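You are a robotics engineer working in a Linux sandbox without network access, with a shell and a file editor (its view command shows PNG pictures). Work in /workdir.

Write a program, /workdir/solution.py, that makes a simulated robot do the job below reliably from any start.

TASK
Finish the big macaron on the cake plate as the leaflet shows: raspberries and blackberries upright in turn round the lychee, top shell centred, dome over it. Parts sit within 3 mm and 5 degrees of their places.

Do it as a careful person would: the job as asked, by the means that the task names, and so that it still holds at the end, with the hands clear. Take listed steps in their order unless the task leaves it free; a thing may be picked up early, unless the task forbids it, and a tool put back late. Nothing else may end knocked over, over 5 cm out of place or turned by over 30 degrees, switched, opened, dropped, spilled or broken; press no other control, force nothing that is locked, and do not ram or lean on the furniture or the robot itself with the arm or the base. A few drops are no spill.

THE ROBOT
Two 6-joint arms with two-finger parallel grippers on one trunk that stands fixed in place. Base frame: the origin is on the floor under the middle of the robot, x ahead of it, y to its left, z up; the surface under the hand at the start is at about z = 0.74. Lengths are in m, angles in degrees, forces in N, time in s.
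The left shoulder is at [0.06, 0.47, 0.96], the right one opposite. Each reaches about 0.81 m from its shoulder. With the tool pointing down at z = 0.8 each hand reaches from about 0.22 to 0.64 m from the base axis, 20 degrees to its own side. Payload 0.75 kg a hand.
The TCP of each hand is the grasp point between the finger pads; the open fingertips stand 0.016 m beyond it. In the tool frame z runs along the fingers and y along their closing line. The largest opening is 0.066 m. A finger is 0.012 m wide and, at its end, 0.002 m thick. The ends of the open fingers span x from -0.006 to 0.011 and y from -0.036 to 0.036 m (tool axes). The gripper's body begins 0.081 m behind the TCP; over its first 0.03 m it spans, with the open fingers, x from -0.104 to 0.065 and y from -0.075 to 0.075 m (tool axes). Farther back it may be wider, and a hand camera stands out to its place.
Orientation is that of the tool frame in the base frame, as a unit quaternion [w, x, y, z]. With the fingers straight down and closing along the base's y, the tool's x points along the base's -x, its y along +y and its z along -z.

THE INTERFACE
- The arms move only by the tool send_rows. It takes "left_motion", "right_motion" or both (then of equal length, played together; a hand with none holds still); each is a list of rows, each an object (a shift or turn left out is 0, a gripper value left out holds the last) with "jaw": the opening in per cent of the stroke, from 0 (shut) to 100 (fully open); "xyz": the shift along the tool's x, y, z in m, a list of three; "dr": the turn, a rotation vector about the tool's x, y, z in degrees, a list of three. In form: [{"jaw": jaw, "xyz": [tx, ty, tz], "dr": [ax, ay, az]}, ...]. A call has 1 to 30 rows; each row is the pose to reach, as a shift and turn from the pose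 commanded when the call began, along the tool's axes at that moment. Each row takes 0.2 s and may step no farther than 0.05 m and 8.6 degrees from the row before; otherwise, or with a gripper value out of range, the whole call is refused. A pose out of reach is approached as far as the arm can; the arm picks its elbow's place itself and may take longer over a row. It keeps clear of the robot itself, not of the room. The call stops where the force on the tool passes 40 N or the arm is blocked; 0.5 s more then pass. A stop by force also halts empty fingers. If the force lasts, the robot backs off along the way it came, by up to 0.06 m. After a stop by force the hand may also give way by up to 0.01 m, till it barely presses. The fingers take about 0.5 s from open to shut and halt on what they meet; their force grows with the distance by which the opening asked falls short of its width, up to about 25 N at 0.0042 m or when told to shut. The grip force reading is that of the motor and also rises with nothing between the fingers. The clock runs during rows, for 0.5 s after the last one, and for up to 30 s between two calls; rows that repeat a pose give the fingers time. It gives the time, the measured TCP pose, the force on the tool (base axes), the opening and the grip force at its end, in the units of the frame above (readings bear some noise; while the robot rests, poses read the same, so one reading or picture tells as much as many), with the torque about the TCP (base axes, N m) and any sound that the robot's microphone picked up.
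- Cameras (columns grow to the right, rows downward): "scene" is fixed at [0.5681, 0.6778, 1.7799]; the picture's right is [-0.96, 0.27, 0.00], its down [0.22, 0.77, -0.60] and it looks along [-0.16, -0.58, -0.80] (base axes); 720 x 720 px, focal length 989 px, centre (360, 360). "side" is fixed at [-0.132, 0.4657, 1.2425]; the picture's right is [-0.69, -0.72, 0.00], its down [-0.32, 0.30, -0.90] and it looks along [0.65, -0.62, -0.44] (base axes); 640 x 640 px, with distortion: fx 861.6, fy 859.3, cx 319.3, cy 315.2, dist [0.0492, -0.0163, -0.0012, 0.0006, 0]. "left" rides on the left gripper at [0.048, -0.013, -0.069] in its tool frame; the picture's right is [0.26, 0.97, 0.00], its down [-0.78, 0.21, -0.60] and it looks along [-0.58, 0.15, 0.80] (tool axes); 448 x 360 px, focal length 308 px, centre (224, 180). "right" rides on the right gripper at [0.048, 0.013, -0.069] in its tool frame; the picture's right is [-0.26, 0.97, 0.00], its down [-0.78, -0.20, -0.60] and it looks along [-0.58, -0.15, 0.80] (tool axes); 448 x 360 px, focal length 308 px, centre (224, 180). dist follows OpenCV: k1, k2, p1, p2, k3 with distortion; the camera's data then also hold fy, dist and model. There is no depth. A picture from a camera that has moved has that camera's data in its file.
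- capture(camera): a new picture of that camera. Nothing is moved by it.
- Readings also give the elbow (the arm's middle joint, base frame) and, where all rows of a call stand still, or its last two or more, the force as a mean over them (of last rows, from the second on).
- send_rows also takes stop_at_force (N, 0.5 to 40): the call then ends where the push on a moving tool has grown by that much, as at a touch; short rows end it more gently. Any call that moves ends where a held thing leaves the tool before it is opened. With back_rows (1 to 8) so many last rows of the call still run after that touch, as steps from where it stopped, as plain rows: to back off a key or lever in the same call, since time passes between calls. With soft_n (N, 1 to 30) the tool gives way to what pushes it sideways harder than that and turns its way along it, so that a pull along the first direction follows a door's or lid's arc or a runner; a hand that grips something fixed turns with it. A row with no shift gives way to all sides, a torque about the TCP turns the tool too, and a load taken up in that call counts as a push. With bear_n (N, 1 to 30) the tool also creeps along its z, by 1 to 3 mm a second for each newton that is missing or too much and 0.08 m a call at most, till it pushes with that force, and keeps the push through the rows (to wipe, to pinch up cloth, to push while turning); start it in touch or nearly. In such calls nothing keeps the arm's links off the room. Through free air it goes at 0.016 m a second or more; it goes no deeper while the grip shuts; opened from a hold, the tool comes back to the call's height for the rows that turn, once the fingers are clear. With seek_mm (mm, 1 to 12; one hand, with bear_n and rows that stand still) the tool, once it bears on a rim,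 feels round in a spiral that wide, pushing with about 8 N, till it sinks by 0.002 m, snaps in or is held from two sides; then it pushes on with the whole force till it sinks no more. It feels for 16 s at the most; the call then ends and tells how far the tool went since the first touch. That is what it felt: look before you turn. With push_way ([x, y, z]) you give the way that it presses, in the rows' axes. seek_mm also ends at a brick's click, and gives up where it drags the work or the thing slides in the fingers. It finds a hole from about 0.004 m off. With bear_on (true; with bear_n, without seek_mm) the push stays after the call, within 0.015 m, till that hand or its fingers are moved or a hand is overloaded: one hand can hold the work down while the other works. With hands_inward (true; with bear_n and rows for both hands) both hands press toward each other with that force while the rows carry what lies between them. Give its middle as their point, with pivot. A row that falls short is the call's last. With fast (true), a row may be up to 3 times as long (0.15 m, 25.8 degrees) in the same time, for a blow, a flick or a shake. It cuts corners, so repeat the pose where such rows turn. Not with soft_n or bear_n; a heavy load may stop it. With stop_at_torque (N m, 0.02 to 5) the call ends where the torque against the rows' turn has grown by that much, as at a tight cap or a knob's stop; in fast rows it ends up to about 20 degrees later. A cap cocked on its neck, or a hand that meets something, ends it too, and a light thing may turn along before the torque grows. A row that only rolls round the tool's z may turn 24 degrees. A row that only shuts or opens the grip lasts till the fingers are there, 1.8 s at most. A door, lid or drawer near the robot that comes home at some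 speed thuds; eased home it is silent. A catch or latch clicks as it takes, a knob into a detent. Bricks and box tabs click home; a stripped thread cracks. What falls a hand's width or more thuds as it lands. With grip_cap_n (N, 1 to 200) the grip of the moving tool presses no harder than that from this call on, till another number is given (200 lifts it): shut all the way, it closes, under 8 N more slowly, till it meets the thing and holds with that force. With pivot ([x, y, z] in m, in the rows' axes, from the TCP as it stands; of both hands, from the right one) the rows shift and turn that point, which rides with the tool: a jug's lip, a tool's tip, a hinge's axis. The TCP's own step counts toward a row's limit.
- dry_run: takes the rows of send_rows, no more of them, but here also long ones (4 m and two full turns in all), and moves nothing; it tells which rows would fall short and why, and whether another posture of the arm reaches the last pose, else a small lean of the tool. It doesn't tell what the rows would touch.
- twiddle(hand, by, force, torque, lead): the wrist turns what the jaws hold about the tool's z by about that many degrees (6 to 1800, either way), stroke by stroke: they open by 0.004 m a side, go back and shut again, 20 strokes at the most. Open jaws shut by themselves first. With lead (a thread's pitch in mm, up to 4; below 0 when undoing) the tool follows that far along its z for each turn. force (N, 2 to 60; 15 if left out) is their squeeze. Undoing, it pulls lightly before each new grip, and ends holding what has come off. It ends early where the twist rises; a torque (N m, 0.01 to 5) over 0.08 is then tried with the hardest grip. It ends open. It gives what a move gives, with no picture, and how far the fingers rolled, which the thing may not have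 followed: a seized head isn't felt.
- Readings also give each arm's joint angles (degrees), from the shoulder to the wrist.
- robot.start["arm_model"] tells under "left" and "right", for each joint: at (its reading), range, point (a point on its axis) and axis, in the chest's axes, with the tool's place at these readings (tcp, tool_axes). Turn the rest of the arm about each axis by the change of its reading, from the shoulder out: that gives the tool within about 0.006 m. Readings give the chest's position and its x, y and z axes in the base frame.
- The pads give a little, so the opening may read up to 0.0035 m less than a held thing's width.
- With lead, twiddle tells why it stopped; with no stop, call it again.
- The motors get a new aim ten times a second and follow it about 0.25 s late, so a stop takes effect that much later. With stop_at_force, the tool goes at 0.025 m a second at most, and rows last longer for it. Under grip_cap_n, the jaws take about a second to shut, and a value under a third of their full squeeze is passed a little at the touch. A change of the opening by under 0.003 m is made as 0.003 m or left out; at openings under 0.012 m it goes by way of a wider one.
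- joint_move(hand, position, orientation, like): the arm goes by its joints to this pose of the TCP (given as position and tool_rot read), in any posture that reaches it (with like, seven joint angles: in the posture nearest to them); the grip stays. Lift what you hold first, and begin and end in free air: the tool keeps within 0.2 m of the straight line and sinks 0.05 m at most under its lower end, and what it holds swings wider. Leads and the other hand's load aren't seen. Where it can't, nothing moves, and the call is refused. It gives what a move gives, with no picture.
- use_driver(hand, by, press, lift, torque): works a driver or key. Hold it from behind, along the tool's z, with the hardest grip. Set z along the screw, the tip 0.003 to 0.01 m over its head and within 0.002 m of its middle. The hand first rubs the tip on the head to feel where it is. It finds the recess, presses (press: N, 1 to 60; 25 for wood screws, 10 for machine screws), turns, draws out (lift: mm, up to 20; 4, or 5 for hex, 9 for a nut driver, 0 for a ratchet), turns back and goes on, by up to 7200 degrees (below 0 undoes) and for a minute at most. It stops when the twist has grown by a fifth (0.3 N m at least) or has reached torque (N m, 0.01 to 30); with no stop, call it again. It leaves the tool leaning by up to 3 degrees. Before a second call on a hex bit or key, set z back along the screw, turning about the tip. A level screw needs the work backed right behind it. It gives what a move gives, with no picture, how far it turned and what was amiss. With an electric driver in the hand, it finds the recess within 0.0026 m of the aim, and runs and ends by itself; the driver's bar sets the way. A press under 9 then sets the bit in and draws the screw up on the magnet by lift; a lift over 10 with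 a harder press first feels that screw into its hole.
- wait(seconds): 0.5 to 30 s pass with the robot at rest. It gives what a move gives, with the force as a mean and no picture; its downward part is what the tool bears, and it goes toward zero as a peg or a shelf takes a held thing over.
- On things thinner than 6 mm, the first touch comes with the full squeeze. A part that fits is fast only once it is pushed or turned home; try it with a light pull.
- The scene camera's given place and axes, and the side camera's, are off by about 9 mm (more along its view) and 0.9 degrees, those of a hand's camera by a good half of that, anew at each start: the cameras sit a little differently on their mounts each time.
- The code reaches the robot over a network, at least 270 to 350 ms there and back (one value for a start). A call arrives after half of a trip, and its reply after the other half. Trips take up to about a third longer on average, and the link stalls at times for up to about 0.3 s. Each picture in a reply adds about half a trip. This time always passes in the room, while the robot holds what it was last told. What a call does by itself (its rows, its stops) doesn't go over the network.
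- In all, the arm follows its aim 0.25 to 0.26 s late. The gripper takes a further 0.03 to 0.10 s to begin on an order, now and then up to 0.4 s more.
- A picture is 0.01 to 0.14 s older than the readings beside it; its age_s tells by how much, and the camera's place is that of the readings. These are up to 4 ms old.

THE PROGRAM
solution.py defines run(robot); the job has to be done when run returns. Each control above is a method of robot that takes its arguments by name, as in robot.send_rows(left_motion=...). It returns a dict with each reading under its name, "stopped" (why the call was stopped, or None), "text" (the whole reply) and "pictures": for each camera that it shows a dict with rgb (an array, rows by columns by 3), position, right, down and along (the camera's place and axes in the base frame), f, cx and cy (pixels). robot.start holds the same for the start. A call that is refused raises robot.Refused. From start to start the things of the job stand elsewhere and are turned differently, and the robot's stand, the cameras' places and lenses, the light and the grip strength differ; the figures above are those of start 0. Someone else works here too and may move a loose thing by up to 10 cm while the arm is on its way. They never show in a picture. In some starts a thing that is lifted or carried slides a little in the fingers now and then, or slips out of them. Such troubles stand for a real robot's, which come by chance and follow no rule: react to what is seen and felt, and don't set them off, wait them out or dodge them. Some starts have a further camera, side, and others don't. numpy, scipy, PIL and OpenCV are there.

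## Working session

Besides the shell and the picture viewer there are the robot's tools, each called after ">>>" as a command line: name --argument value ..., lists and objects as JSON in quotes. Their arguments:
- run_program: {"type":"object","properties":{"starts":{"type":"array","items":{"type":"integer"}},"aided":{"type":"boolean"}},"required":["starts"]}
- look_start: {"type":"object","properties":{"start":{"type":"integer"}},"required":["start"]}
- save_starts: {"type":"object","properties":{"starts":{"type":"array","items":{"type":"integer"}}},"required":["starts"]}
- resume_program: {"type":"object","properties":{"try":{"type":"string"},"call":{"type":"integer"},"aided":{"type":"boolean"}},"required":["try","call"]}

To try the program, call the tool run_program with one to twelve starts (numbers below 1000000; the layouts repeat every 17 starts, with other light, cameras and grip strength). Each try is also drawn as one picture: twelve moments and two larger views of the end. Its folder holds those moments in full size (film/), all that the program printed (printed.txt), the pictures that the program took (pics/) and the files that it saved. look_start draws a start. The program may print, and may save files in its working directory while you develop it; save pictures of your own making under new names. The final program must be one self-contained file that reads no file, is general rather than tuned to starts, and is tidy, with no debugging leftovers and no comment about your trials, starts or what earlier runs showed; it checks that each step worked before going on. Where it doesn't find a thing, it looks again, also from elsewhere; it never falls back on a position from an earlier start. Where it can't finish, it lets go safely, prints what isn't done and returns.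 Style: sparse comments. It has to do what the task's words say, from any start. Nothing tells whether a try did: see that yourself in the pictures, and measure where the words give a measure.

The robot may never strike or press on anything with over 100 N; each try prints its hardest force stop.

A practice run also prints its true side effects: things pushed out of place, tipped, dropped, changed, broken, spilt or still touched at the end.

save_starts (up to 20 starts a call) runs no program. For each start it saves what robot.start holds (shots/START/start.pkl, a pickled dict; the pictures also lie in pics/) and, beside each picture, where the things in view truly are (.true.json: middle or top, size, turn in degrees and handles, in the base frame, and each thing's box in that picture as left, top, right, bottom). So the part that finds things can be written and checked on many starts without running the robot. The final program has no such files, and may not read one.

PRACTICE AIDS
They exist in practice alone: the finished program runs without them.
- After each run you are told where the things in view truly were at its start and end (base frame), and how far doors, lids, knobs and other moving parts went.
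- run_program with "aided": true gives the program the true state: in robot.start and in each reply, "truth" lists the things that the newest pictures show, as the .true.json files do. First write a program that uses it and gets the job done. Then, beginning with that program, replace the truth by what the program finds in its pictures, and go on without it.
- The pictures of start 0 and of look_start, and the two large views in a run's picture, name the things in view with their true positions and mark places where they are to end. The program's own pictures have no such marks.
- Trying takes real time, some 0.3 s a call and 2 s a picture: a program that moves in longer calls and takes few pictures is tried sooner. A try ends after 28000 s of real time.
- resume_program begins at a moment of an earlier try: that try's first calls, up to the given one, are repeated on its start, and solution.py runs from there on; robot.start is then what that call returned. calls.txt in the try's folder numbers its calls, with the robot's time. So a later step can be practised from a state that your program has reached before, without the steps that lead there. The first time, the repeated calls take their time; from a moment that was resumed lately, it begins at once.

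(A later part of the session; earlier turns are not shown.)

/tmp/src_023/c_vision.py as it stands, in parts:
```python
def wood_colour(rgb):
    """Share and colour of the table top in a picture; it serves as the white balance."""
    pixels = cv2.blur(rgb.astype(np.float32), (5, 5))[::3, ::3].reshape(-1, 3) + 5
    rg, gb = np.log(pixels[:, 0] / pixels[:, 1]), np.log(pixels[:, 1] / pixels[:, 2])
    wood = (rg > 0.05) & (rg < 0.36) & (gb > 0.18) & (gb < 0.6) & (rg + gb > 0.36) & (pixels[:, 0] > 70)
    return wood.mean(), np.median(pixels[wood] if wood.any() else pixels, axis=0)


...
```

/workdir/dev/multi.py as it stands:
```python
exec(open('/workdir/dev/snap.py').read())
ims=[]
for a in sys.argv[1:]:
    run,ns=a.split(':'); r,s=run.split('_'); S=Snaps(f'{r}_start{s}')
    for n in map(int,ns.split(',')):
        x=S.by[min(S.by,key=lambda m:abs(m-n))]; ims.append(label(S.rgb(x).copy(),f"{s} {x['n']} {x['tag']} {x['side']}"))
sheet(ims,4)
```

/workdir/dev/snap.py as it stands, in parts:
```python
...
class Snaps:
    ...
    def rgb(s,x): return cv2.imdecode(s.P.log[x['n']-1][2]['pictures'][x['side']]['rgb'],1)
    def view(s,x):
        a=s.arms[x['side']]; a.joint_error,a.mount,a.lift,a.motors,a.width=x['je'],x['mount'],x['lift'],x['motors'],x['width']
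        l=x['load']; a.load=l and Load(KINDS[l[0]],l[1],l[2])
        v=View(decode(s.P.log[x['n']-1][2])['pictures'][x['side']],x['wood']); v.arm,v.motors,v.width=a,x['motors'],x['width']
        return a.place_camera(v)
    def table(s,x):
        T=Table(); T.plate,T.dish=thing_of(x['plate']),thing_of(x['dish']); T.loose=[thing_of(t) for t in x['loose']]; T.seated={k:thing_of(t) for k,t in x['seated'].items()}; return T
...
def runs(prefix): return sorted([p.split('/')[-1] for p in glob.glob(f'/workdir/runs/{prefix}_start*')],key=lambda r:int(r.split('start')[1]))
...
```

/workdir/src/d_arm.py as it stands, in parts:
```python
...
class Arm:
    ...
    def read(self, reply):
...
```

>>> run_program --starts '[233,250,267,284,220,221,222,223,224,225,226,228]'

```text
start 233: the program ran to its end; ended at 868 s after 349 calls; force stops 0; side effects: none; picture: runs/025_start233/film.png
truly, at the start (base frame, m): cake plate middle [0.49, -0.023, 0.757], turned 89.0 degrees; raspberry middle [0.474, 0.262, 0.754], turned -85.0 degrees; blackberry middle [0.535, 0.165, 0.754], turned -35.0 degrees; raspberry middle [0.479, 0.211, 0.754], turned 15.0 degrees; blackberry middle [0.576, 0.271, 0.754], turned 65.0 degrees; raspberry middle [0.484, 0.16, 0.754], turned 115.0 degrees; blackberry middle [0.581, 0.22, 0.754], turned 165.0 degrees; raspberry middle [0.525, 0.266, 0.754], turned -145.0 degrees; blackberry middle [0.585, 0.169, 0.754], turned -95.0 degrees; peeled lychee middle [0.53, 0.216, 0.753], turned -85.0 degrees; rose topped shell middle [0.653, -0.058, 0.757], turned -178.0 degrees; cake dome middle [0.574, -0.253, 0.798], turned -7.0 degrees; fruit dish middle [0.53, 0.216, 0.745], turned -85.0 degrees; shell saucer middle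 [0.42, -0.195, 0.742], turned -90.0 degrees
truly, at the end (base frame, m): cake plate middle [0.49, -0.023, 0.757], turned 89.0 degrees; raspberry middle [0.513, -0.045, 0.78], turned -145.0 degrees; blackberry middle [0.491, 0.009, 0.78], turned -18.0 degrees; raspberry middle [0.469, -0.046, 0.78], turned -36.0 degrees; blackberry middle [0.46, -0.022, 0.78], turned 10.0 degrees; raspberry middle [0.468, 0.001, 0.78], turned 102.0 degrees; blackberry middle [0.49, -0.054, 0.78], turned 146.0 degrees; raspberry middle [0.513, 0.0, 0.78], turned -168.0 degrees; blackberry middle [0.522, -0.022, 0.78], turned -137.0 degrees; peeled lychee middle [0.49, -0.025, 0.779], turned -124.0 degrees; rose topped shell middle [0.489, -0.022, 0.807], turned -83.0 degrees; cake dome middle [0.49, -0.022, 0.808], turned -2.0 degrees; green macaron box middle [0.425, -0.555, 0.762], turned -2.0 degrees; pink macaron box middle [0.425, -0.638, 0.762], turned 1.0 degrees; address label middle [0.605, -0.6, 0.815], turned -90.0 degrees; shell saucer middle [0.42, -0.195, 0.742], turned -90.0 degrees
The macaron is finished and under its dome.
[283 703s] TROUBLE the right arm stopped: stopped in row 11 (right hand): the held thing left the tool; the commanded pose is now the measured one
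calls 349 pics 113 time 868.2

start 250: the program ran to its end; ended at 817 s after 339 calls; force stops 0; side effects: none; picture: runs/025_start250/film.png
truly, at the start (base frame, m): cake plate middle [0.49, -0.023, 0.757], turned 89.0 degrees; raspberry middle [0.474, 0.262, 0.754], turned -85.0 degrees; blackberry middle [0.535, 0.165, 0.754], turned -35.0 degrees; raspberry middle [0.479, 0.211, 0.754], turned 15.0 degrees; blackberry middle [0.576, 0.271, 0.754], turned 65.0 degrees; raspberry middle [0.484, 0.16, 0.754], turned 115.0 degrees; blackberry middle [0.581, 0.22, 0.754], turned 165.0 degrees; raspberry middle [0.525, 0.266, 0.754], turned -145.0 degrees; blackberry middle [0.585, 0.169, 0.754], turned -95.0 degrees; peeled lychee middle [0.53, 0.216, 0.753], turned -85.0 degrees; rose topped shell middle [0.653, -0.058, 0.757], turned -178.0 degrees; cake dome middle [0.574, -0.253, 0.798], turned -7.0 degrees; shell saucer middle [0.42, -0.195, 0.742], turned -90.0 degrees; fruit dish middle [0.53, 0.216, 0.745], turned -85.0 degrees
truly, at the end (base frame, m): cake plate middle [0.49, -0.023, 0.757], turned 89.0 degrees; raspberry middle [0.513, -0.045, 0.78], turned -70.0 degrees; blackberry middle [0.491, 0.008, 0.78], turned -19.0 degrees; raspberry middle [0.468, 0.0, 0.78], turned -2.0 degrees; blackberry middle [0.459, -0.023, 0.78], turned 11.0 degrees; raspberry middle [0.513, -0.001, 0.78], turned 79.0 degrees; blackberry middle [0.489, -0.054, 0.78], turned -165.0 degrees; raspberry middle [0.467, -0.045, 0.78], turned -149.0 degrees; blackberry middle [0.522, -0.023, 0.78], turned -139.0 degrees; peeled lychee middle [0.49, -0.023, 0.779], turned -86.0 degrees; rose topped shell middle [0.49, -0.025, 0.807],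 turned -136.0 degrees; cake dome middle [0.492, -0.022, 0.808], turned 16.0 degrees; green macaron box middle [0.425, -0.555, 0.762], turned -2.0 degrees; pink macaron box middle [0.425, -0.638, 0.762], turned 1.0 degrees; address label middle [0.605, -0.6, 0.815], turned -90.0 degrees; shell saucer middle [0.42, -0.195, 0.742], turned -90.0 degrees
The macaron is finished and under its dome.
[75 206s] TROUBLE the raspberry isn't where it was
calls 339 pics 112 time 816.8

start 267: the program ran to its end; ended at 748 s after 310 calls; force stops 0; side effects: none; picture: runs/025_start267/film.png
truly, at the start (base frame, m): cake plate middle [0.49, -0.023, 0.757], turned 89.0 degrees; raspberry middle [0.474, 0.262, 0.754], turned -85.0 degrees; blackberry middle [0.535, 0.165, 0.754], turned -35.0 degrees; raspberry middle [0.479, 0.211, 0.754], turned 15.0 degrees; blackberry middle [0.576, 0.271, 0.754], turned 65.0 degrees; raspberry middle [0.484, 0.16, 0.754], turned 115.0 degrees; blackberry middle [0.581, 0.22, 0.754], turned 165.0 degrees; raspberry middle [0.525, 0.266, 0.754], turned -145.0 degrees; blackberry middle [0.585, 0.169, 0.754], turned -95.0 degrees; peeled lychee middle [0.53, 0.216, 0.753], turned -85.0 degrees; rose topped shell middle [0.653, -0.058, 0.757], turned -178.0 degrees; cake dome middle [0.574, -0.253, 0.798], turned -7.0 degrees; shell saucer middle [0.42, -0.195, 0.742], turned -90.0 degrees; fruit dish middle [0.53, 0.216, 0.745], turned -85.0 degrees
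truly, at the end (base frame, m): cake plate middle [0.49, -0.023, 0.757], turned 89.0 degrees; raspberry middle [0.513, -0.046, 0.78], turned -143.0 degrees; blackberry middle [0.491, 0.009, 0.78], turned -18.0 degrees; raspberry middle [0.467, -0.045, 0.78], turned -35.0 degrees; blackberry middle [0.49, -0.054, 0.78], turned 35.0 degrees; raspberry middle [0.468, -0.001, 0.78], turned 108.0 degrees; blackberry middle [0.459, -0.022, 0.78], turned 110.0 degrees; raspberry middle [0.514, -0.001, 0.78], turned -175.0 degrees; blackberry middle [0.521, -0.022, 0.78], turned -136.0 degrees; peeled lychee middle [0.49, -0.023, 0.779], turned -117.0 degrees; rose topped shell middle [0.489, -0.024, 0.807], turned -174.0 degrees; cake dome middle [0.49, -0.023, 0.808], turned 16.0 degrees; green macaron box middle [0.425, -0.555, 0.762], turned -2.0 degrees; pink macaron box middle [0.425, -0.638, 0.762], turned 1.0 degrees; address label middle [0.605, -0.6, 0.815], turned -90.0 degrees; shell saucer middle [0.42, -0.195, 0.742], turned -90.0 degrees
The macaron is finished and under its dome.

calls 310 pics 102 time 748.0

start 284: the program ran to its end; ended at 856 s after 351 calls; force stops 0; side effects: none; picture: runs/025_start284/film.png
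truly, at the start (base frame, m): cake plate middle [0.49, -0.023, 0.757], turned 89.0 degrees; raspberry middle [0.474, 0.262, 0.754], turned -85.0 degrees; blackberry middle [0.535, 0.165, 0.754], turned -35.0 degrees; raspberry middle [0.479, 0.211, 0.754], turned 15.0 degrees; blackberry middle [0.576, 0.271, 0.754], turned 65.0 degrees; raspberry middle [0.484, 0.16, 0.754], turned 115.0 degrees; blackberry middle [0.581, 0.22, 0.754], turned 165.0 degrees; raspberry middle [0.525, 0.266, 0.754], turned -145.0 degrees; blackberry middle [0.585, 0.169, 0.754], turned -95.0 degrees; peeled lychee middle [0.53, 0.216, 0.753], turned -85.0 degrees; rose topped shell middle [0.653, -0.058, 0.757], turned -178.0 degrees; cake dome middle [0.574, -0.253, 0.798], turned -7.0 degrees; shell saucer middle [0.42, -0.195, 0.742], turned -90.0 degrees; fruit dish middle [0.53, 0.216, 0.745], turned -85.0 degrees
truly, at the end (base frame, m): cake plate middle [0.49, -0.023, 0.757], turned 89.0 degrees; raspberry middle [0.512, -0.046, 0.78], turned -72.0 degrees; blackberry middle [0.491, 0.01, 0.78], turned -19.0 degrees; raspberry middle [0.467, -0.045, 0.78], turned 23.0 degrees; blackberry middle [0.489, -0.055, 0.78], turned 95.0 degrees; raspberry middle [0.468, 0.001, 0.78], turned 102.0 degrees; blackberry middle [0.458, -0.022, 0.78], turned 118.0 degrees; raspberry middle [0.512, 0.0, 0.78], turned -143.0 degrees; blackberry middle [0.522, -0.023, 0.78], turned -136.0 degrees; peeled lychee middle [0.492, -0.023, 0.779], turned -82.0 degrees; rose topped shell middle [0.489, -0.023, 0.807], turned -131.0 degrees; cake dome middle [0.49, -0.022, 0.808], turned 15.0 degrees; green macaron box middle [0.425, -0.555, 0.762], turned -2.0 degrees; pink macaron box middle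 [0.425, -0.638, 0.762], turned 1.0 degrees; address label middle [0.605, -0.6, 0.815], turned -90.0 degrees; shell saucer middle [0.42, -0.195, 0.742], turned -90.0 degrees
The macaron is finished and under its dome.
[264 650s] TROUBLE the right arm can't reach [ 0.651 -0.056  0.777]
calls 351 pics 113 time 856.0

start 220: the program ran to its end; ended at 990 s after 415 calls; force stops 0; side effects: none; picture: runs/025_start220/film.png
truly, at the start (base frame, m): cake plate middle [0.496, -0.071, 0.757], turned 105.0 degrees; raspberry middle [0.347, 0.189, 0.754], turned -78.0 degrees; blackberry middle [0.417, 0.1, 0.754], turned -28.0 degrees; raspberry middle [0.357, 0.14, 0.754], turned 22.0 degrees; blackberry middle [0.447, 0.21, 0.754], turned 72.0 degrees; raspberry middle [0.367, 0.09, 0.754], turned 122.0 degrees; blackberry middle [0.457, 0.16, 0.754], turned 172.0 degrees; raspberry middle [0.397, 0.2, 0.754], turned -138.0 degrees; blackberry middle [0.467, 0.11, 0.754], turned -88.0 degrees; peeled lychee middle [0.407, 0.15, 0.753], turned -78.0 degrees; rose topped shell middle [0.278, -0.093, 0.76], turned -2.0 degrees; cake dome middle [0.409, -0.331, 0.798], turned -175.0 degrees; shell saucer middle [0.319, -0.152, 0.742], turned -93.0 degrees; fruit dish middle [0.407, 0.15, 0.745], turned -78.0 degrees
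truly, at the end (base frame, m): cake plate middle [0.496, -0.071, 0.757], turned 105.0 degrees; raspberry middle [0.524, -0.087, 0.78], turned -74.0 degrees; blackberry middle [0.489, -0.039, 0.78], turned -53.0 degrees; raspberry middle [0.513, -0.043, 0.78], turned 1.0 degrees; blackberry middle [0.505, -0.102, 0.78], turned -3.0 degrees; raspberry middle [0.469, -0.053, 0.78], turned 106.0 degrees; blackberry middle [0.528, -0.064, 0.78], turned -178.0 degrees; raspberry middle [0.481, -0.098, 0.78], turned 172.0 degrees; blackberry middle [0.465, -0.079, 0.78], turned -83.0 degrees; peeled lychee middle [0.496, -0.071, 0.779], turned -82.0 degrees; rose topped shell middle [0.495, -0.072, 0.807], turned -19.0 degrees; cake dome middle [0.497, -0.07, 0.808], turned -155.0 degrees; green macaron box middle [0.325, -0.555, 0.762], turned -2.0 degrees; address label middle [0.505, -0.6, 0.815], turned -90.0 degrees; pink macaron box middle [0.325, -0.638, 0.762], turned 1.0 degrees; label feeder middle [0.531, -0.6, 0.777], turned -90.0 degrees
The macaron is finished and under its dome.
[125 309s] TROUBLE the raspberry isn't where it was
calls 415 pics 135 time 990.2

start 221: the program ran to its end; ended at 954 s after 383 calls; force stops 0; side effects: none; picture: runs/025_start221/film.png
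truly, at the start (base frame, m): cake plate middle [0.491, -0.088, 0.757], turned -110.0 degrees; raspberry middle [0.369, 0.203, 0.754], turned -97.0 degrees; blackberry middle [0.407, 0.096, 0.754], turned -47.0 degrees; raspberry middle [0.363, 0.153, 0.754], turned 3.0 degrees; blackberry middle [0.47, 0.19, 0.754], turned 53.0 degrees; raspberry middle [0.356, 0.102, 0.754], turned 103.0 degrees; blackberry middle [0.464, 0.14, 0.754], turned 153.0 degrees; raspberry middle [0.42, 0.197, 0.754], turned -157.0 degrees; blackberry middle [0.457, 0.089, 0.754], turned -107.0 degrees; peeled lychee middle [0.413, 0.146, 0.753], turned -97.0 degrees; rose topped shell middle [0.315, -0.266, 0.76], turned 172.0 degrees; cake dome middle [0.506, -0.333, 0.798], turned 84.0 degrees; fruit dish middle [0.413, 0.146, 0.745], turned -97.0 degrees; shell saucer middle [0.301, -0.237, 0.742], turned -91.0 degrees
truly, at the end (base frame, m): cake plate middle [0.491, -0.088, 0.757], turned -110.0 degrees; raspberry middle [0.505, -0.117, 0.78], turned -132.0 degrees; blackberry middle [0.521, -0.1, 0.78], turned -55.0 degrees; raspberry middle [0.52, -0.074, 0.78], turned 2.0 degrees; blackberry middle [0.503, -0.057, 0.78], turned 18.0 degrees; raspberry middle [0.463, -0.102, 0.78], turned 83.0 degrees; blackberry middle [0.48, -0.119, 0.78], turned 68.0 degrees; raspberry middle [0.477, -0.058, 0.78], turned 152.0 degrees; blackberry middle [0.462, -0.076, 0.78], turned -94.0 degrees; peeled lychee middle [0.491, -0.088, 0.779], turned -141.0 degrees; rose topped shell middle [0.49, -0.089, 0.807], turned 176.0 degrees; cake dome middle [0.492, -0.088, 0.808], turned 108.0 degrees; green macaron box middle [0.325, -0.605, 0.762], turned -2.0 degrees; address label middle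 [0.505, -0.65, 0.815], turned -90.0 degrees; shell saucer middle [0.301, -0.237, 0.742], turned -91.0 degrees; pink macaron box middle [0.325, -0.688, 0.762], turned 1.0 degrees
The macaron is finished and under its dome.
[296 738s] TROUBLE the lychee isn't between the fingers
calls 383 pics 126 time 954.1

start 222: the program ran to its end; ended at 718 s after 300 calls; force stops 0; side effects: none; picture: runs/025_start222/film.png
truly, at the start (base frame, m): cake plate middle [0.452, -0.041, 0.757], turned -90.0 degrees; raspberry middle [0.401, 0.208, 0.754], turned -89.0 degrees; blackberry middle [0.453, 0.106, 0.754], turned -39.0 degrees; raspberry middle [0.402, 0.157, 0.754], turned 11.0 degrees; blackberry middle [0.503, 0.209, 0.754], turned 61.0 degrees; raspberry middle [0.402, 0.106, 0.754], turned 111.0 degrees; blackberry middle [0.504, 0.158, 0.754], turned 161.0 degrees; raspberry middle [0.452, 0.208, 0.754], turned -149.0 degrees; blackberry middle [0.504, 0.107, 0.754], turned -99.0 degrees; peeled lychee middle [0.453, 0.157, 0.753], turned -89.0 degrees; rose topped shell middle [0.287, -0.062, 0.757], turned -119.0 degrees; cake dome middle [0.534, -0.301, 0.798], turned 50.0 degrees; fruit dish middle [0.453, 0.157, 0.745], turned -89.0 degrees; shell saucer middle [0.32, -0.245, 0.742], turned -90.0 degrees
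truly, at the end (base frame, m): cake plate middle [0.452, -0.041, 0.757], turned -90.0 degrees; raspberry middle [0.475, -0.064, 0.78], turned -147.0 degrees; blackberry middle [0.484, -0.042, 0.78], turned -52.0 degrees; raspberry middle [0.43, -0.064, 0.78], turned -31.0 degrees; blackberry middle [0.452, -0.073, 0.78], turned 97.0 degrees; raspberry middle [0.43, -0.019, 0.78], turned 105.0 degrees; blackberry middle [0.42, -0.042, 0.78], turned 117.0 degrees; raspberry middle [0.475, -0.019, 0.78], turned -159.0 degrees; blackberry middle [0.453, -0.01, 0.78], turned -75.0 degrees; peeled lychee middle [0.454, -0.042, 0.779], turned -103.0 degrees; rose topped shell middle [0.452, -0.041, 0.807], turned -133.0 degrees; cake dome middle [0.453, -0.041, 0.808], turned 78.0 degrees; green macaron box middle [0.325, -0.605, 0.762], turned -2.0 degrees; address label middle [0.505, -0.65, 0.815], turned -90.0 degrees; shell saucer middle [0.32, -0.245, 0.742], turned -90.0 degrees; pink macaron box middle [0.325, -0.688, 0.762], turned 1.0 degrees
The macaron is finished and under its dome.

calls 300 pics 96 time 718.3

start 223: the program ran to its end; ended at 755 s after 308 calls; force stops 0; side effects: none; picture: runs/025_start223/film.png
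truly, at the start (base frame, m): cake plate middle [0.406, -0.114, 0.757], turned 44.0 degrees; raspberry middle [0.429, 0.171, 0.754], turned -93.0 degrees; blackberry middle [0.475, 0.066, 0.754], turned -43.0 degrees; raspberry middle [0.427, 0.12, 0.754], turned 7.0 degrees; blackberry middle [0.531, 0.165, 0.754], turned 57.0 degrees; raspberry middle [0.424, 0.069, 0.754], turned 107.0 degrees; blackberry middle [0.529, 0.114, 0.754], turned 157.0 degrees; raspberry middle [0.48, 0.168, 0.754], turned -153.0 degrees; blackberry middle [0.526, 0.063, 0.754], turned -103.0 degrees; peeled lychee middle [0.478, 0.117, 0.753], turned -93.0 degrees; rose topped shell middle [0.436, -0.397, 0.759], turned 104.0 degrees; cake dome middle [0.691, -0.363, 0.798], turned -52.0 degrees; shell saucer middle [0.461, -0.325, 0.742], turned -103.0 degrees; fruit dish middle [0.478, 0.117, 0.745], turned -93.0 degrees
truly, at the end (base frame, m): cake plate middle [0.406, -0.114, 0.757], turned 44.0 degrees; raspberry middle [0.383, -0.136, 0.78], turned -153.0 degrees; blackberry middle [0.438, -0.115, 0.78], turned -23.0 degrees; raspberry middle [0.43, -0.137, 0.78], turned -40.0 degrees; blackberry middle [0.405, -0.146, 0.78], turned -8.0 degrees; raspberry middle [0.429, -0.092, 0.78], turned 96.0 degrees; blackberry middle [0.405, -0.082, 0.78], turned 178.0 degrees; raspberry middle [0.383, -0.09, 0.78], turned -176.0 degrees; blackberry middle [0.374, -0.113, 0.78], turned -142.0 degrees; peeled lychee middle [0.407, -0.114, 0.779], turned -125.0 degrees; rose topped shell middle [0.405, -0.115, 0.807], turned 139.0 degrees; cake dome middle [0.407, -0.114, 0.808], turned -16.0 degrees; shell saucer middle [0.461, -0.325, 0.742], turned -103.0 degrees; green macaron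 box middle [0.375, -0.655, 0.762], turned -2.0 degrees; pink macaron box middle [0.375, -0.738, 0.762], turned 1.0 degrees; address label middle [0.555, -0.7, 0.815], turned -90.0 degrees
The macaron is finished and under its dome.

calls 308 pics 102 time 754.6

start 224: the program ran to its end; ended at 1542 s after 521 calls; force stops 0; side effects: none; picture: runs/025_start224/film.png
truly, at the start (base frame, m): cake plate middle [0.246, -0.101, 0.757], turned 180.0 degrees; raspberry middle [0.385, 0.117, 0.754], turned -91.0 degrees; blackberry middle [0.434, 0.014, 0.754], turned -41.0 degrees; raspberry middle [0.384, 0.066, 0.754], turned 9.0 degrees; blackberry middle [0.487, 0.115, 0.754], turned 59.0 degrees; raspberry middle [0.383, 0.015, 0.754], turned 109.0 degrees; blackberry middle [0.486, 0.064, 0.754], turned 159.0 degrees; raspberry middle [0.436, 0.116, 0.754], turned -151.0 degrees; blackberry middle [0.485, 0.013, 0.754], turned -101.0 degrees; peeled lychee middle [0.435, 0.065, 0.753], turned -91.0 degrees; rose topped shell middle [0.436, -0.195, 0.757], turned 150.0 degrees; cake dome middle [0.404, -0.417, 0.798], turned -118.0 degrees; shell saucer middle [0.27, -0.295, 0.742], turned -90.0 degrees; leaflet middle [0.647, -0.176, 0.873], turned -89.0 degrees; fruit dish middle [0.435, 0.065, 0.745], turned -91.0 degrees
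truly, at the end (base frame, m): cake plate middle [0.246, -0.101, 0.757], turned 180.0 degrees; raspberry middle [0.268, -0.077, 0.78], turned -113.0 degrees; blackberry middle [0.277, -0.102, 0.78], turned -23.0 degrees; raspberry middle [0.224, -0.124, 0.78], turned 105.0 degrees; blackberry middle [0.246, -0.069, 0.78], turned 100.0 degrees; raspberry middle [0.267, -0.125, 0.78], turned 110.0 degrees; blackberry middle [0.245, -0.133, 0.78], turned 92.0 degrees; raspberry middle [0.223, -0.078, 0.78], turned 89.0 degrees; blackberry middle [0.215, -0.102, 0.78], turned -53.0 degrees; peeled lychee middle [0.435, 0.065, 0.753], turned -91.0 degrees; rose topped shell middle [0.436, -0.195, 0.757], turned 150.0 degrees; cake dome middle [0.404, -0.417, 0.798], turned -118.0 degrees; shell saucer middle [0.27, -0.295, 0.742], turned -90.0 degrees; green macaron box middle [0.275, -0.655, 0.762], turned -2.0 degrees; address label middle [0.455, -0.7, 0.815], turned -90.0 degrees; label feeder middle [0.481, -0.7, 0.777], turned -90.0 degrees
Not done: lychee, top shell, dome (not found: lychee).
[237 612s] TROUBLE the lychee isn't where it was|[314 856s] TROUBLE not found: lychee|[343 946s] TROUBLE the lychee isn't where it was|[415 1181s] TROUBLE not found: lychee|[445 1279s] TROUBLE the lychee isn't where it was|[517 1525s] TROUBLE not found: lychee
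calls 521 pics 188 time 1541.7

start 225: the program ran to its end; ended at 590 s after 265 calls; force stops 0; side effects: none; picture: runs/025_start225/film.png
truly, at the start (base frame, m): cake plate middle [0.373, 0.001, 0.757], turned -82.0 degrees; raspberry middle [0.312, 0.262, 0.754], turned -86.0 degrees; blackberry middle [0.371, 0.164, 0.754], turned -36.0 degrees; raspberry middle [0.316, 0.211, 0.754], turned 14.0 degrees; blackberry middle [0.414, 0.269, 0.754], turned 64.0 degrees; raspberry middle [0.32, 0.16, 0.754], turned 114.0 degrees; blackberry middle [0.418, 0.219, 0.754], turned 164.0 degrees; raspberry middle [0.363, 0.265, 0.754], turned -146.0 degrees; blackberry middle [0.422, 0.168, 0.754], turned -96.0 degrees; peeled lychee middle [0.367, 0.215, 0.753], turned -86.0 degrees; rose topped shell middle [0.31, -0.206, 0.76], turned 0.0 degrees; cake dome middle [0.492, -0.268, 0.798], turned -146.0 degrees; fruit dish middle [0.367, 0.215, 0.745], turned -86.0 degrees; shell saucer middle [0.323, -0.25, 0.742], turned -95.0 degrees
truly, at the end (base frame, m): cake plate middle [0.369, 0.003, 0.757], turned -82.0 degrees; raspberry middle [0.395, -0.016, 0.78], turned -101.0 degrees; blackberry middle [0.364, 0.036, 0.78], turned -4.0 degrees; raspberry middle [0.35, -0.022, 0.78], turned -1.0 degrees; blackberry middle [0.373, -0.028, 0.78], turned 85.0 degrees; raspberry middle [0.343, 0.022, 0.78], turned 107.0 degrees; blackberry middle [0.4, 0.007, 0.78], turned 134.0 degrees; raspberry middle [0.39, 0.028, 0.78], turned -164.0 degrees; blackberry middle [0.336, -0.001, 0.78], turned -129.0 degrees; peeled lychee middle [0.37, 0.003, 0.779], turned -84.0 degrees; rose topped shell middle [0.369, 0.003, 0.807], turned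 10.0 degrees; cake dome middle [0.37, 0.003, 0.808], turned -114.0 degrees; green macaron box middle [0.325, -0.555, 0.762], turned -2.0 degrees; address label middle [0.505, -0.6, 0.815], turned -90.0 degrees; pink macaron box middle [0.325, -0.638, 0.762], turned 1.0 degrees; shell saucer middle [0.323, -0.25, 0.742], turned -95.0 degrees
The macaron is finished and under its dome.

calls 265 pics 94 time 589.9

start 226: the program ran to its end; ended at 794 s after 357 calls; force stops 0; side effects: none; picture: runs/025_start226/film.png
truly, at the start (base frame, m): cake plate middle [0.352, -0.167, 0.757], turned 155.0 degrees; raspberry middle [0.425, 0.128, 0.754], turned -94.0 degrees; blackberry middle [0.469, 0.022, 0.754], turned -44.0 degrees; raspberry middle [0.421, 0.077, 0.754], turned 6.0 degrees; blackberry middle [0.526, 0.121, 0.754], turned 56.0 degrees; raspberry middle [0.418, 0.026, 0.754], turned 106.0 degrees; blackberry middle [0.523, 0.07, 0.754], turned 156.0 degrees; raspberry middle [0.476, 0.124, 0.754], turned -154.0 degrees; blackberry middle [0.52, 0.019, 0.754], turned -104.0 degrees; peeled lychee middle [0.472, 0.073, 0.753], turned -94.0 degrees; rose topped shell middle [0.341, -0.407, 0.76], turned -100.0 degrees; cake dome middle [0.498, -0.374, 0.798], turned -82.0 degrees; shell saucer middle [0.314, -0.384, 0.742], turned -82.0 degrees; fruit dish middle [0.472, 0.073, 0.745], turned -94.0 degrees; leaflet middle [0.696, -0.252, 0.873], turned -87.0 degrees
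truly, at the end (base frame, m): cake plate middle [0.352, -0.167, 0.757], turned 155.0 degrees; raspberry middle [0.34, -0.196, 0.78], turned -112.0 degrees; blackberry middle [0.341, -0.138, 0.78], turned -56.0 degrees; raspberry middle [0.381, -0.18, 0.78], turned -37.0 degrees; blackberry middle [0.381, -0.157, 0.78], turned 80.0 degrees; raspberry middle [0.366, -0.138, 0.78], turned 98.0 degrees; blackberry middle [0.321, -0.177, 0.78], turned 104.0 degrees; raspberry middle [0.323, -0.153, 0.78], turned 156.0 degrees; blackberry middle [0.363, -0.197, 0.78], turned -145.0 degrees; peeled lychee middle [0.351, -0.164, 0.779], turned -69.0 degrees; rose topped shell middle [0.35, -0.168, 0.807], turned -66.0 degrees; cake dome middle [0.352, -0.167, 0.808], turned -48.0 degrees; shell saucer middle [0.314, -0.384, 0.742], turned -82.0 degrees; green macaron box middle [0.325, -0.705, 0.762], turned -2.0 degrees; address label middle [0.505, -0.75, 0.815], turned -90.0 degrees; pink macaron box middle [0.325, -0.788, 0.762], turned 1.0 degrees
The macaron is finished and under its dome.

calls 357 pics 117 time 793.5

start 228: the program ran to its end; ended at 748 s after 327 calls; force stops 0; side effects: none; picture: runs/025_start228/film.png
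truly, at the start (base frame, m): cake plate middle [0.417, -0.141, 0.757], turned -103.0 degrees; raspberry middle [0.386, 0.112, 0.754], turned -87.0 degrees; blackberry middle [0.443, 0.013, 0.754], turned -37.0 degrees; raspberry middle [0.389, 0.062, 0.754], turned 13.0 degrees; blackberry middle [0.488, 0.118, 0.754], turned 63.0 degrees; raspberry middle [0.392, 0.011, 0.754], turned 113.0 degrees; blackberry middle [0.491, 0.067, 0.754], turned 163.0 degrees; raspberry middle [0.437, 0.115, 0.754], turned -147.0 degrees; blackberry middle [0.493, 0.016, 0.754], turned -97.0 degrees; peeled lychee middle [0.44, 0.064, 0.753], turned -87.0 degrees; rose topped shell middle [0.293, -0.35, 0.76], turned -78.0 degrees; cake dome middle [0.478, -0.36, 0.798], turned 101.0 degrees; shell saucer middle [0.312, -0.352, 0.742], turned -104.0 degrees; fruit dish middle [0.44, 0.064, 0.745], turned -87.0 degrees; leaflet middle [0.71, -0.118, 0.873], turned -87.0 degrees
truly, at the end (base frame, m): cake plate middle [0.417, -0.141, 0.757], turned -103.0 degrees; raspberry middle [0.444, -0.124, 0.78], turned -105.0 degrees; blackberry middle [0.449, -0.148, 0.78], turned -25.0 degrees; raspberry middle [0.39, -0.157, 0.78], turned 4.0 degrees; blackberry middle [0.41, -0.172, 0.78], turned -2.0 degrees; raspberry middle [0.434, -0.168, 0.78], turned 97.0 degrees; blackberry middle [0.423, -0.11, 0.78], turned 114.0 degrees; raspberry middle [0.4, -0.114, 0.78], turned 166.0 degrees; blackberry middle [0.386, -0.133, 0.78], turned -75.0 degrees; peeled lychee middle [0.418, -0.141, 0.779], turned -68.0 degrees; rose topped shell middle [0.417, -0.142, 0.807], turned -62.0 degrees; cake dome middle [0.418, -0.142, 0.808], turned 110.0 degrees; shell saucer middle [0.312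, -0.352, 0.742], turned -104.0 degrees; green macaron box middle [0.325, -0.705, 0.762], turned -2.0 degrees; address label middle [0.505, -0.75, 0.815], turned -90.0 degrees; pink macaron box middle [0.325, -0.788, 0.762], turned 1.0 degrees
The macaron is finished and under its dome.
[288 664s] TROUBLE the right arm stopped: stopped in row 6 (right hand): the held thing left the tool; the commanded pose is now the measured one
calls 327 pics 115 time 747.4
```

```bash
cd /workdir; grep -n "lych" runs/025_start224/dbg.txt | grep -v " map " | cut -c1-200 | head -20; grep -B4 "TROUBLE" runs/025_start221/dbg.txt | cut -c1-200; grep -B7 -A1 "TROUBLE" runs/025_start284/dbg.txt | cut -c1-200; grep " plate \[" runs/025_start225/dbg.txt | awk '{gsub(/[\[\]]/," "); if ($4*$4+$5*$5>9) print}' | cut -c1-120; python3 dev/multi.py 025_224:237,343,445,256 025_221:294,296
```

```text
210:[233 590s] plan 3.202 left lychee [0.4371 0.0709 0.744 ] 0 pick [  0.289 -46.645  12.      0.018] put [   2.415 -125.576   12.       0.005] seat 8 [ 0.2504 -0.1007  0.7726]
211:[237 612s]  outline lychee [-2.3739 -1.9136 -0.7843] -1.989 1 0.9167 0
212:[237 612s] TROUBLE the lychee isn't where it was
298:[314 856s] TROUBLE not found: lychee
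329:[339 925s] plan 3.136 left lychee [0.4358 0.0697 0.744 ] 0 pick [  0.394 -28.833  12.      0.018] put [   2.243 -125.536   12.       0.005] seat 8 [ 0.2507 -0.1003  0.7726]
330:[343 946s]  outline lychee [-0.9076 -1.0445 -0.8917] -2.31 1 0.9375 0
331:[343 946s] TROUBLE the lychee isn't where it was
434:[415 1181s] TROUBLE not found: lychee
465:[441 1258s] plan 3.273 left lychee [0.4355 0.0713 0.744 ] 0 pick [  0.396 -64.739  12.      0.018] put [   2.379 -125.553   12.       0.005] seat 8 [ 0.2505 -0.1004  0.7729]
466:[445 1279s]  outline lychee [-0.5265 -2.2938 -0.5758] -1.494 1 0.875 4.109e-06
467:[445 1279s] TROUBLE the lychee isn't where it was
570:[517 1525s] TROUBLE not found: lychee
[290 718s]  outline lychee [ 0.2402 -0.5057  0.3968] 1.099 1 0.9167 0.9884
[290 718s] plan 2.265 right lychee [0.3828 0.0969 0.7444] 0 pick [ 1.013 60.354 17.     0.018] put [ 0.253 23.406 17.     0.005] seat 8 [ 0.4949 -0.0866  0.7697]
[294 734s]  outline lychee [ 2.4115  0.5294 -0.231 ] -0.5285 1 0.875 0.8923
[296 738s]  outline lychee [-0.5061 -0.4488  0.0553] 0.0875 1 0.9167 0.2975
[296 738s] TROUBLE the lychee isn't between the fingers
[259 632s]   sits 6 blackberry 1.077 0.00699
[259 632s]  scan [ 1.   -0.75  0.  ] 1 0.68117285
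[259 632s]   sits 8 lychee 1.325 0
[259 632s] TRUTH 
[259 632s] plan 20.01 right top shell [ 0.6498 -0.0522  0.7437] 0 pick [ 0.95  41.316 42.     0.018] put [ 0.954 90.264 42.     0.012] seat None [0.34 0.02 0.74]
[262 646s]  outline top shell [ 4.1596 -0.917  -3.8204] -3.813 0.6607 0.8108 1
[264 650s]  outline top shell [0.5583 0.8693 0.4182] 0.4208 0.6429 0.6389 1
[264 650s] TROUBLE the right arm can't reach [ 0.651 -0.056  0.777]
[282 690s] leaflet 0.41177908 (array([0.7577, 0.0677, 0.74  ]), -6.000000000000001)
 224 489s   plate  -4.1558  2.168   2.1284  0.2854 0.7562 0.9504
```

View /tmp/a.png

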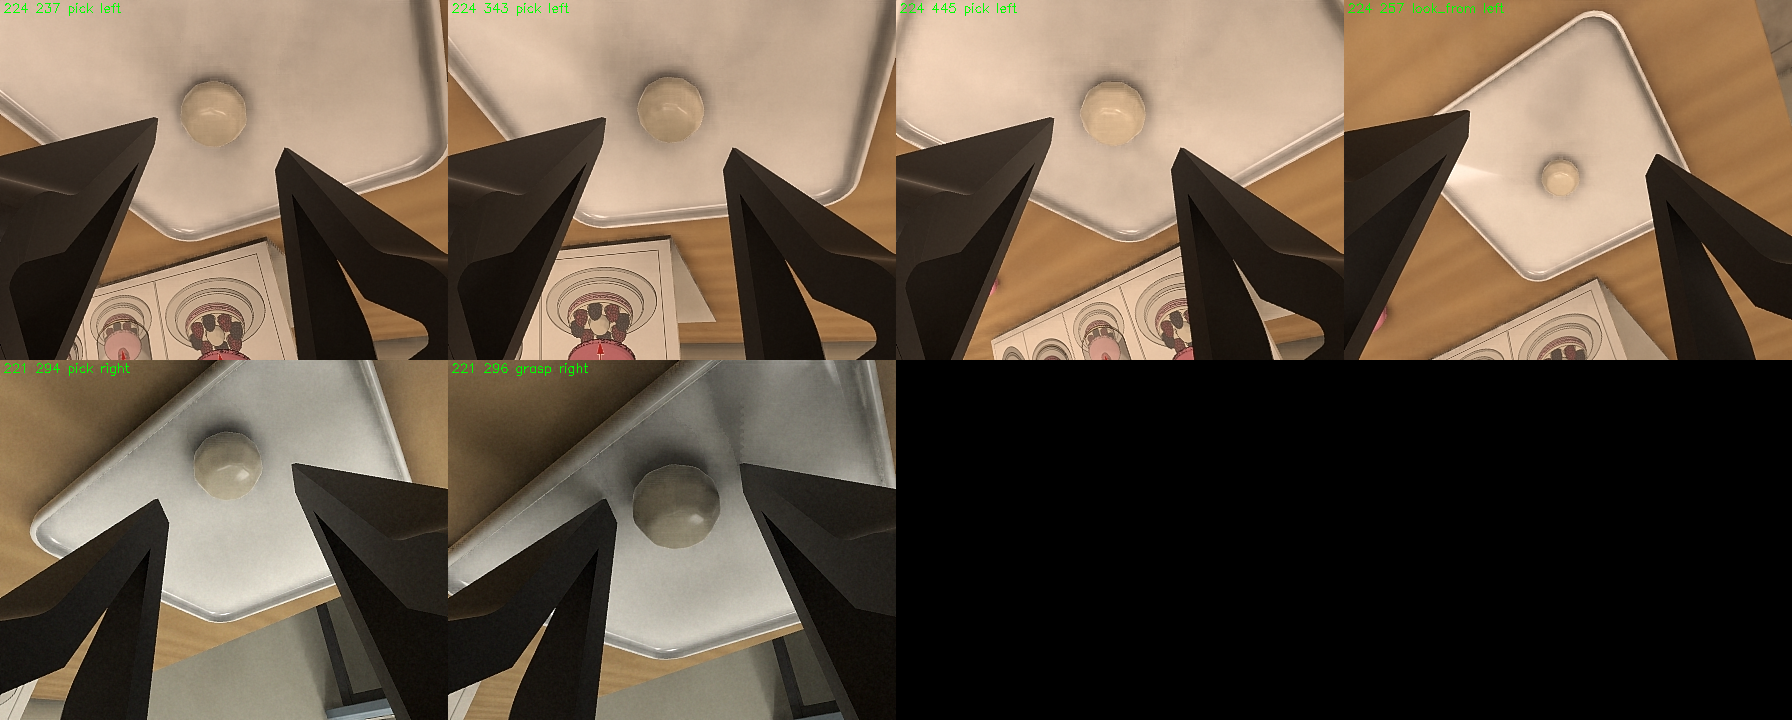

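```bash
cd /workdir; cat > dev/wb.py <<'E'
exec(open('/workdir/dev/snap.py').read())
from multiprocessing import Pool
def one(run):
    S=Snaps(run); out=[]
    for side in ('left','right'):
        last=None; ch=[]
        for x in S.snaps:
            if x['side']==side and (last is None or (x['wood']!=last).any()): last=x['wood']; ch.append((x['n'],x['tag'],last))
        W=np.array([[np.log(w[0]/w[1]),np.log(w[1]/w[2]),w[1]] for _,_,w in ch]); out.append((run,side,[(c[0],c[1]) for c in ch],W))
    return out
rows=sum(Pool(8).map(one,sum((runs(p) for p in sys.argv[1:]),[])),[])
for run,side,c,W in rows:
    k=[i for i,(n,t) in enumerate(c) if n<25][-1]
    if np.abs(W[k:,:2]-W[k,:2]).max()>0.03 or np.abs(np.log(W[k:,2]/W[k,2])).max()>0.15: print(run,side,c[k:],W[k:].round(2).tolist())
A=np.array([W[[i for i,(n,t) in enumerate(c) if n<25][-1]] for _,_,c,W in rows]); print(len(A),A.min(0),A.mean(0),A.max(0),A.std(0))
E
python3 dev/wb.py 012 015 016 017 018 019 020 021 023 024 025
```

```text
015_start22 right [(17, 'sweep'), (27, 'look_from')] [[0.2199999988079071, 0.3100000023841858, 134.47999572753906], [0.20999999344348907, 0.27000001072883606, 162.60000610351562]]
015_start23 left [(8, 'sweep'), (48, 'look_from'), (122, 'aim'), (124, 'aim'), (126, 'RELEASE'), (129, 'serve'), (285, 'serve'), (361, 'aim'), (365, 'RELEASE'), (368, 'serve')] [[0.18000000715255737, 0.3199999928474426, 152.67999267578125], [0.1899999976158142, 0.3400000035762787, 123.0], [0.20000000298023224, 0.33000001311302185, 123.83999633789062], [0.20000000298023224, 0.33000001311302185, 112.36000061035156], [0.20000000298023224, 0.33000001311302185, 104.91999816894531], [0.20000000298023224, 0.33000001311302185, 120.0], [0.1899999976158142, 0.33000001311302185, 131.24000549316406], [0.20000000298023224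, 0.3199999928474426, 124.80000305175781], [0.20000000298023224, 0.3199999928474426, 121.76000213623047], [0.1899999976158142, 0.33000001311302185, 119.04000091552734]]
015_start23 right [(17, 'sweep'), (134, 'grasp'), (409, 'sweep'), (557, 'sweep')] [[0.18000000715255737, 0.3499999940395355, 117.55999755859375], [0.17000000178813934, 0.30000001192092896, 101.04000091552734], [0.17000000178813934, 0.33000001311302185, 124.19999694824219], [0.17000000178813934, 0.33000001311302185, 127.36000061035156]]
015_start28 left [(8, 'sweep'), (36, 'look_from'), (38, 'look_from'), (40, 'look_from'), (44, 'look_from')] [[0.23000000417232513, 0.3700000047683716, 148.83999633789062], [0.23000000417232513, 0.3700000047683716, 122.31999969482422], [0.23000000417232513, 0.3700000047683716, 122.4000015258789], [0.23000000417232513, 0.36000001430511475, 132.39999389648438], [0.23000000417232513, 0.36000001430511475, 124.04000091552734]]
016_start23 left [(8, 'sweep'), (48, 'look_from')] [[0.18000000715255737, 0.3199999928474426, 153.1999969482422], [0.1899999976158142, 0.3400000035762787, 123.36000061035156]]
018_start112 left [(8, 'sweep'), (36, 'look_from'), (38, 'look_from'), (40, 'look_from'), (44, 'look_from')] [[0.17000000178813934, 0.2800000011920929, 163.44000244140625], [0.17000000178813934, 0.28999999165534973, 131.8000030517578], [0.17000000178813934, 0.27000001072883606, 161.55999755859375], [0.17000000178813934, 0.2800000011920929, 144.60000610351562], [0.17000000178813934, 0.2800000011920929, 140.32000732421875]]
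019_start117 left [(8, 'sweep'), (39, 'look_from'), (43, 'look_from'), (49, 'look_from')] [[0.20000000298023224, 0.3499999940395355, 137.0800018310547], [0.20000000298023224, 0.3499999940395355, 123.19999694824219], [0.20000000298023224, 0.3499999940395355, 138.72000122070312], [0.20999999344348907, 0.36000001430511475, 117.31999969482422]]
019_start144 left [(8, 'sweep'), (38, 'look_from'), (40, 'look_from')] [[0.18000000715255737, 0.3199999928474426, 137.8800048828125], [0.18000000715255737, 0.3199999928474426, 160.39999389648438], [0.18000000715255737, 0.3100000023841858, 155.0]]
020_start62 right [(15, 'sweep'), (29, 'look_from'), (376, 'sweep'), (470, 'sweep'), (492, 'sweep'), (560, 'sweep'), (628, 'sweep'), (764, 'sweep')] [[0.25999999046325684, 0.4399999976158142, 133.75999450683594], [0.25999999046325684, 0.4399999976158142, 124.0], [0.27000001072883606, 0.44999998807907104, 125.76000213623047], [0.25999999046325684, 0.4399999976158142, 124.4000015258789], [0.25, 0.4399999976158142, 118.5999984741211], [0.25, 0.44999998807907104, 111.63999938964844], [0.25, 0.4399999976158142, 127.80000305175781], [0.25, 0.44999998807907104, 119.04000091552734]]
020_start67 right [(17, 'sweep'), (27, 'look_from'), (29, 'look_from'), (33, 'look_from'), (524, 'sweep'), (526, 'sweep'), (551, 'sweep'), (553, 'sweep'), (637, 'sweep'), (904, 'sweep')] [[0.14000000059604645, 0.33000001311302185, 144.63999938964844], [0.12999999523162842, 0.3100000023841858, 134.60000610351562], [0.12999999523162842, 0.3100000023841858, 160.36000061035156], [0.12999999523162842, 0.3100000023841858, 158.39999389648438], [0.12999999523162842, 0.3199999928474426, 155.0], [0.14000000059604645, 0.33000001311302185, 141.63999938964844], [0.12999999523162842, 0.30000001192092896, 152.47999572753906], [0.12999999523162842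, 0.3100000023841858, 163.55999755859375], [0.12999999523162842, 0.3100000023841858, 154.5399932861328], [0.12999999523162842, 0.3100000023841858, 140.60000610351562]]
021_start64 left [(8, 'sweep'), (39, 'look_from'), (43, 'look_from')] [[0.1899999976158142, 0.33000001311302185, 154.36000061035156], [0.1899999976158142, 0.33000001311302185, 165.0800018310547], [0.1899999976158142, 0.33000001311302185, 130.39999389648438]]
021_start72 right [(23, 'prepare'), (27, 'look_from'), (267, 'sweep')] [[0.20000000298023224, 0.3799999952316284, 146.55999755859375], [0.20000000298023224, 0.3700000047683716, 170.72000122070312], [0.20000000298023224, 0.3799999952316284, 178.39999389648438]]
024_start212 left [(8, 'sweep'), (38, 'look_from'), (40, 'look_from'), (48, 'look_from')] [[0.14000000059604645, 0.2800000011920929, 171.0399932861328], [0.14000000059604645, 0.28999999165534973, 164.67999267578125], [0.14000000059604645, 0.28999999165534973, 157.1999969482422], [0.14000000059604645, 0.30000001192092896, 138.67999267578125]]
024_start216 left [(6, 'sweep'), (43, 'look_from'), (49, 'look_from')] [[0.1899999976158142, 0.30000001192092896, 142.27999877929688], [0.20000000298023224, 0.3199999928474426, 138.60000610351562], [0.20000000298023224, 0.3100000023841858, 119.0]]
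025_start220 left [(8, 'sweep'), (39, 'look_from'), (47, 'look_from')] [[0.17000000178813934, 0.23999999463558197, 137.44000244140625], [0.17000000178813934, 0.25, 141.55999755859375], [0.18000000715255737, 0.25999999046325684, 117.31999969482422]]
025_start226 left [(8, 'sweep'), (41, 'look_from'), (47, 'look_from')] [[0.1899999976158142, 0.3400000035762787, 143.8000030517578], [0.20000000298023224, 0.3499999940395355, 120.83999633789062], [0.1899999976158142, 0.3400000035762787, 124.86000061035156]]
025_start250 left [(8, 'sweep'), (39, 'look_from'), (49, 'look_from')] [[0.14000000059604645, 0.27000001072883606, 165.55999755859375], [0.14000000059604645, 0.28999999165534973, 146.36000061035156], [0.14000000059604645, 0.30000001192092896, 139.72000122070312]]
025_start267 left [(8, 'sweep'), (39, 'look_from'), (49, 'look_from')] [[0.12999999523162842, 0.28999999165534973, 161.32000732421875], [0.14000000059604645, 0.30000001192092896, 157.72000122070312], [0.14000000059604645, 0.3100000023841858, 138.0800018310547]]
025_start267 right [(15, 'sweep'), (29, 'look_from'), (62, 'sweep')] [[0.14000000059604645, 0.28999999165534973, 143.75999450683594], [0.12999999523162842, 0.2800000011920929, 169.36000061035156], [0.12999999523162842, 0.28999999165534973, 149.0]]
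240 [ 0.1056  0.2414 96.24  ] [  0.1867   0.3386 142.1868] [  0.2689   0.4412 188.64  ] [ 0.0296  0.035  16.2681]
```

```bash
cd /workdir; cat > /tmp/q.py <<'E'
exec(open('/workdir/dev/snap.py').read())
S=Snaps('025_start224')
for n in (237,257,343):
    x=S.by[n]; v=S.view(x); T=S.table(x); w=x['wood']; print(n,w,np.log(w[0]/w[1]),np.log(w[1]/w[2]), wood_colour(S.rgb(x)))
    c={237:(213,113),257:(216,177),343:(222,108)}[n]
    for name,(a,b) in (('lychee',c),('dish',(c[0]+45,c[1]-25)),('wood',{237:(30,135),257:(400,130),343:(20,110)}[n])):
        s=np.s_[b-8:b+8,a-8:a+8]; print('  ',name,S.rgb(x)[s].mean((0,1)).round(),'rg %.3f gb %.3f g %.2f'%(v.rg[s].mean(),v.gb[s].mean(),v.green[s].mean()))
E
python3 /tmp/q.py; sed -n '/^\[22[0-9] /p' runs/025_start225/dbg.txt | grep -v berry | cut -c1-150; grep -n "lychee\| down\| plate" runs/025_start225/dbg.txt | tail -24 | cut -c1-150
```

```text
237 [148.08 122.92  88.08] 0.186219 0.3332882 (np.float64(0.1345), array([157.72, 115.48,  75.2 ], dtype=float32))
   lychee [195. 164. 131.] rg -0.017 gb -0.113 g 1.37
   dish [182. 157. 135.] rg -0.047 gb -0.182 g 1.32
   wood [161. 130. 102.] rg 0.025 gb -0.072 g 1.10
257 [148.08 122.92  88.08] 0.186219 0.3332882 (np.float64(0.48477777777777775), array([169.46, 124.12,  80.32], dtype=float32))
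   lychee [222. 188. 150.] rg -0.022 gb -0.114 g 1.57
   dish [221. 193. 167.] rg -0.055 gb -0.192 g 1.61
   wood [167. 122.  76.] rg 0.119 gb 0.119 g 1.03
343 [148.08 122.92  88.08] 0.186219 0.3332882 (np.float64(0.172), array([160.76, 117.56,  75.86], dtype=float32))
   lychee [183. 154. 122.] rg -0.017 gb -0.109 g 1.29
   dish [184. 159. 136.] rg -0.047 gb -0.184 g 1.33
   wood [145. 102.  64.] rg 0.146 gb 0.107 g 0.87
[220 480s]  down [ 0.1328 -0.3539  3.2557] 3.667 
[224 489s]  plate [-4.1558  2.168   2.1284] 0.2854 0.7562 0.9504
[224 489s]  scan [0.5  0.25 0.  ] 1 0.73137367
[224 489s]   sits 8 lychee 0.6429 0
[224 489s] TRUTH 
[224 489s] plan 0.4746 right top shell [ 0.313  -0.205   0.7442] 0 pick [ 0.165 46.336  6.     0.018] put [ 0.185 56.707  6.     0.012] seat 9 [0.3718
[227 502s]  outline top shell [ 0.3416 -0.8486  0.4312] 0.4312 0.7589 0.8588 1
[229 505s]  outline top shell [-0.0565 -0.1164  0.2552] 0.2553 0.7232 0.8765 0.9987
151:[183 403s]  plate [-0.113  -0.0958 -0.458 ] -0.01121 0.3947 0.8556
152:[184 405s]  down [ 0.3453 -0.3882  4.1502] 4.012 
153:[187 409s]  plate [-0.0768  0.2251  0.0404] 0.2325 0.4519 0.9362
166:[197 430s]  plate [ 0.2899 -0.0004 -0.0351] -0.06649 0.3798 0.9367
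168:[199 433s]  plate [-0.2856 -0.0476  0.5335] -0.01735 0.2933 0.9508
169:[203 441s]  down [0.1314 0.4907 4.9985] 3.987 
170:[207 452s]  plate [-0.8434 -0.3208  1.56  ] 0.06815 0.8351 0.949
196:[207 452s] plan 0.7785 left lychee [0.3688 0.2159 0.744 ] 0 pick [  0.297 -39.465   6.      0.018] put [  0.357 -38.019   6.      0.005] seat 8 [0
197:[209 459s]  outline lychee [-0.0994  0.1759  0.3736] 0.9404 1 0.9167 0.9868
198:[211 462s]  outline lychee [ 0.2739 -0.0305  0.0101] 0.01922 1 0.875 0.9798
199:[214 467s]  outline lychee [-0.0716 -0.6353 -0.012 ] -0.02207 0.6875 0.9091 0.6855
202:[217 475s]  plate [ 0.6132  0.9872 -2.0032] -0.06307 0.383 0.9583
204:[219 477s]  plate [ 0.1049 -0.9842 -0.81  ] -0.06751 0.3404 0.9375
205:[220 480s]  down [ 0.1328 -0.3539  3.2557] 3.667 
206:[224 489s]  plate [-4.1558  2.168   2.1284] 0.2854 0.7562 0.9504
232:[224 489s]   sits 8 lychee 0.6429 0
240:[235 517s]  plate [-0.1423 -1.0375 -0.9078] 0.03715 0.2938 0.9149
242:[237 520s]  plate [ 0.6552 -0.1035 -0.4449] 0.02177 0.1062 1
243:[239 524s]  down [-0.146   0.292   3.2333] 3 
244:[243 533s]  plate [ 0.1577 -1.439   0.2478] 0.4962 0.45 0.9722
254:[254 556s]  plate [-0.3137  0.5692  0.0769] -2.206e-10 0.5556 1
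256:[256 560s]  plate [0.3376 0.4971 0.3714] 4.18e-10 0.4722 0.9706
257:[259 565s]  down [-0.263  -0.7319  3.4916] 2.2 
258:[264 583s]  plate [-0.4072  0.9534  0.1285] -4.186e-10 0.9444 0.9412
```

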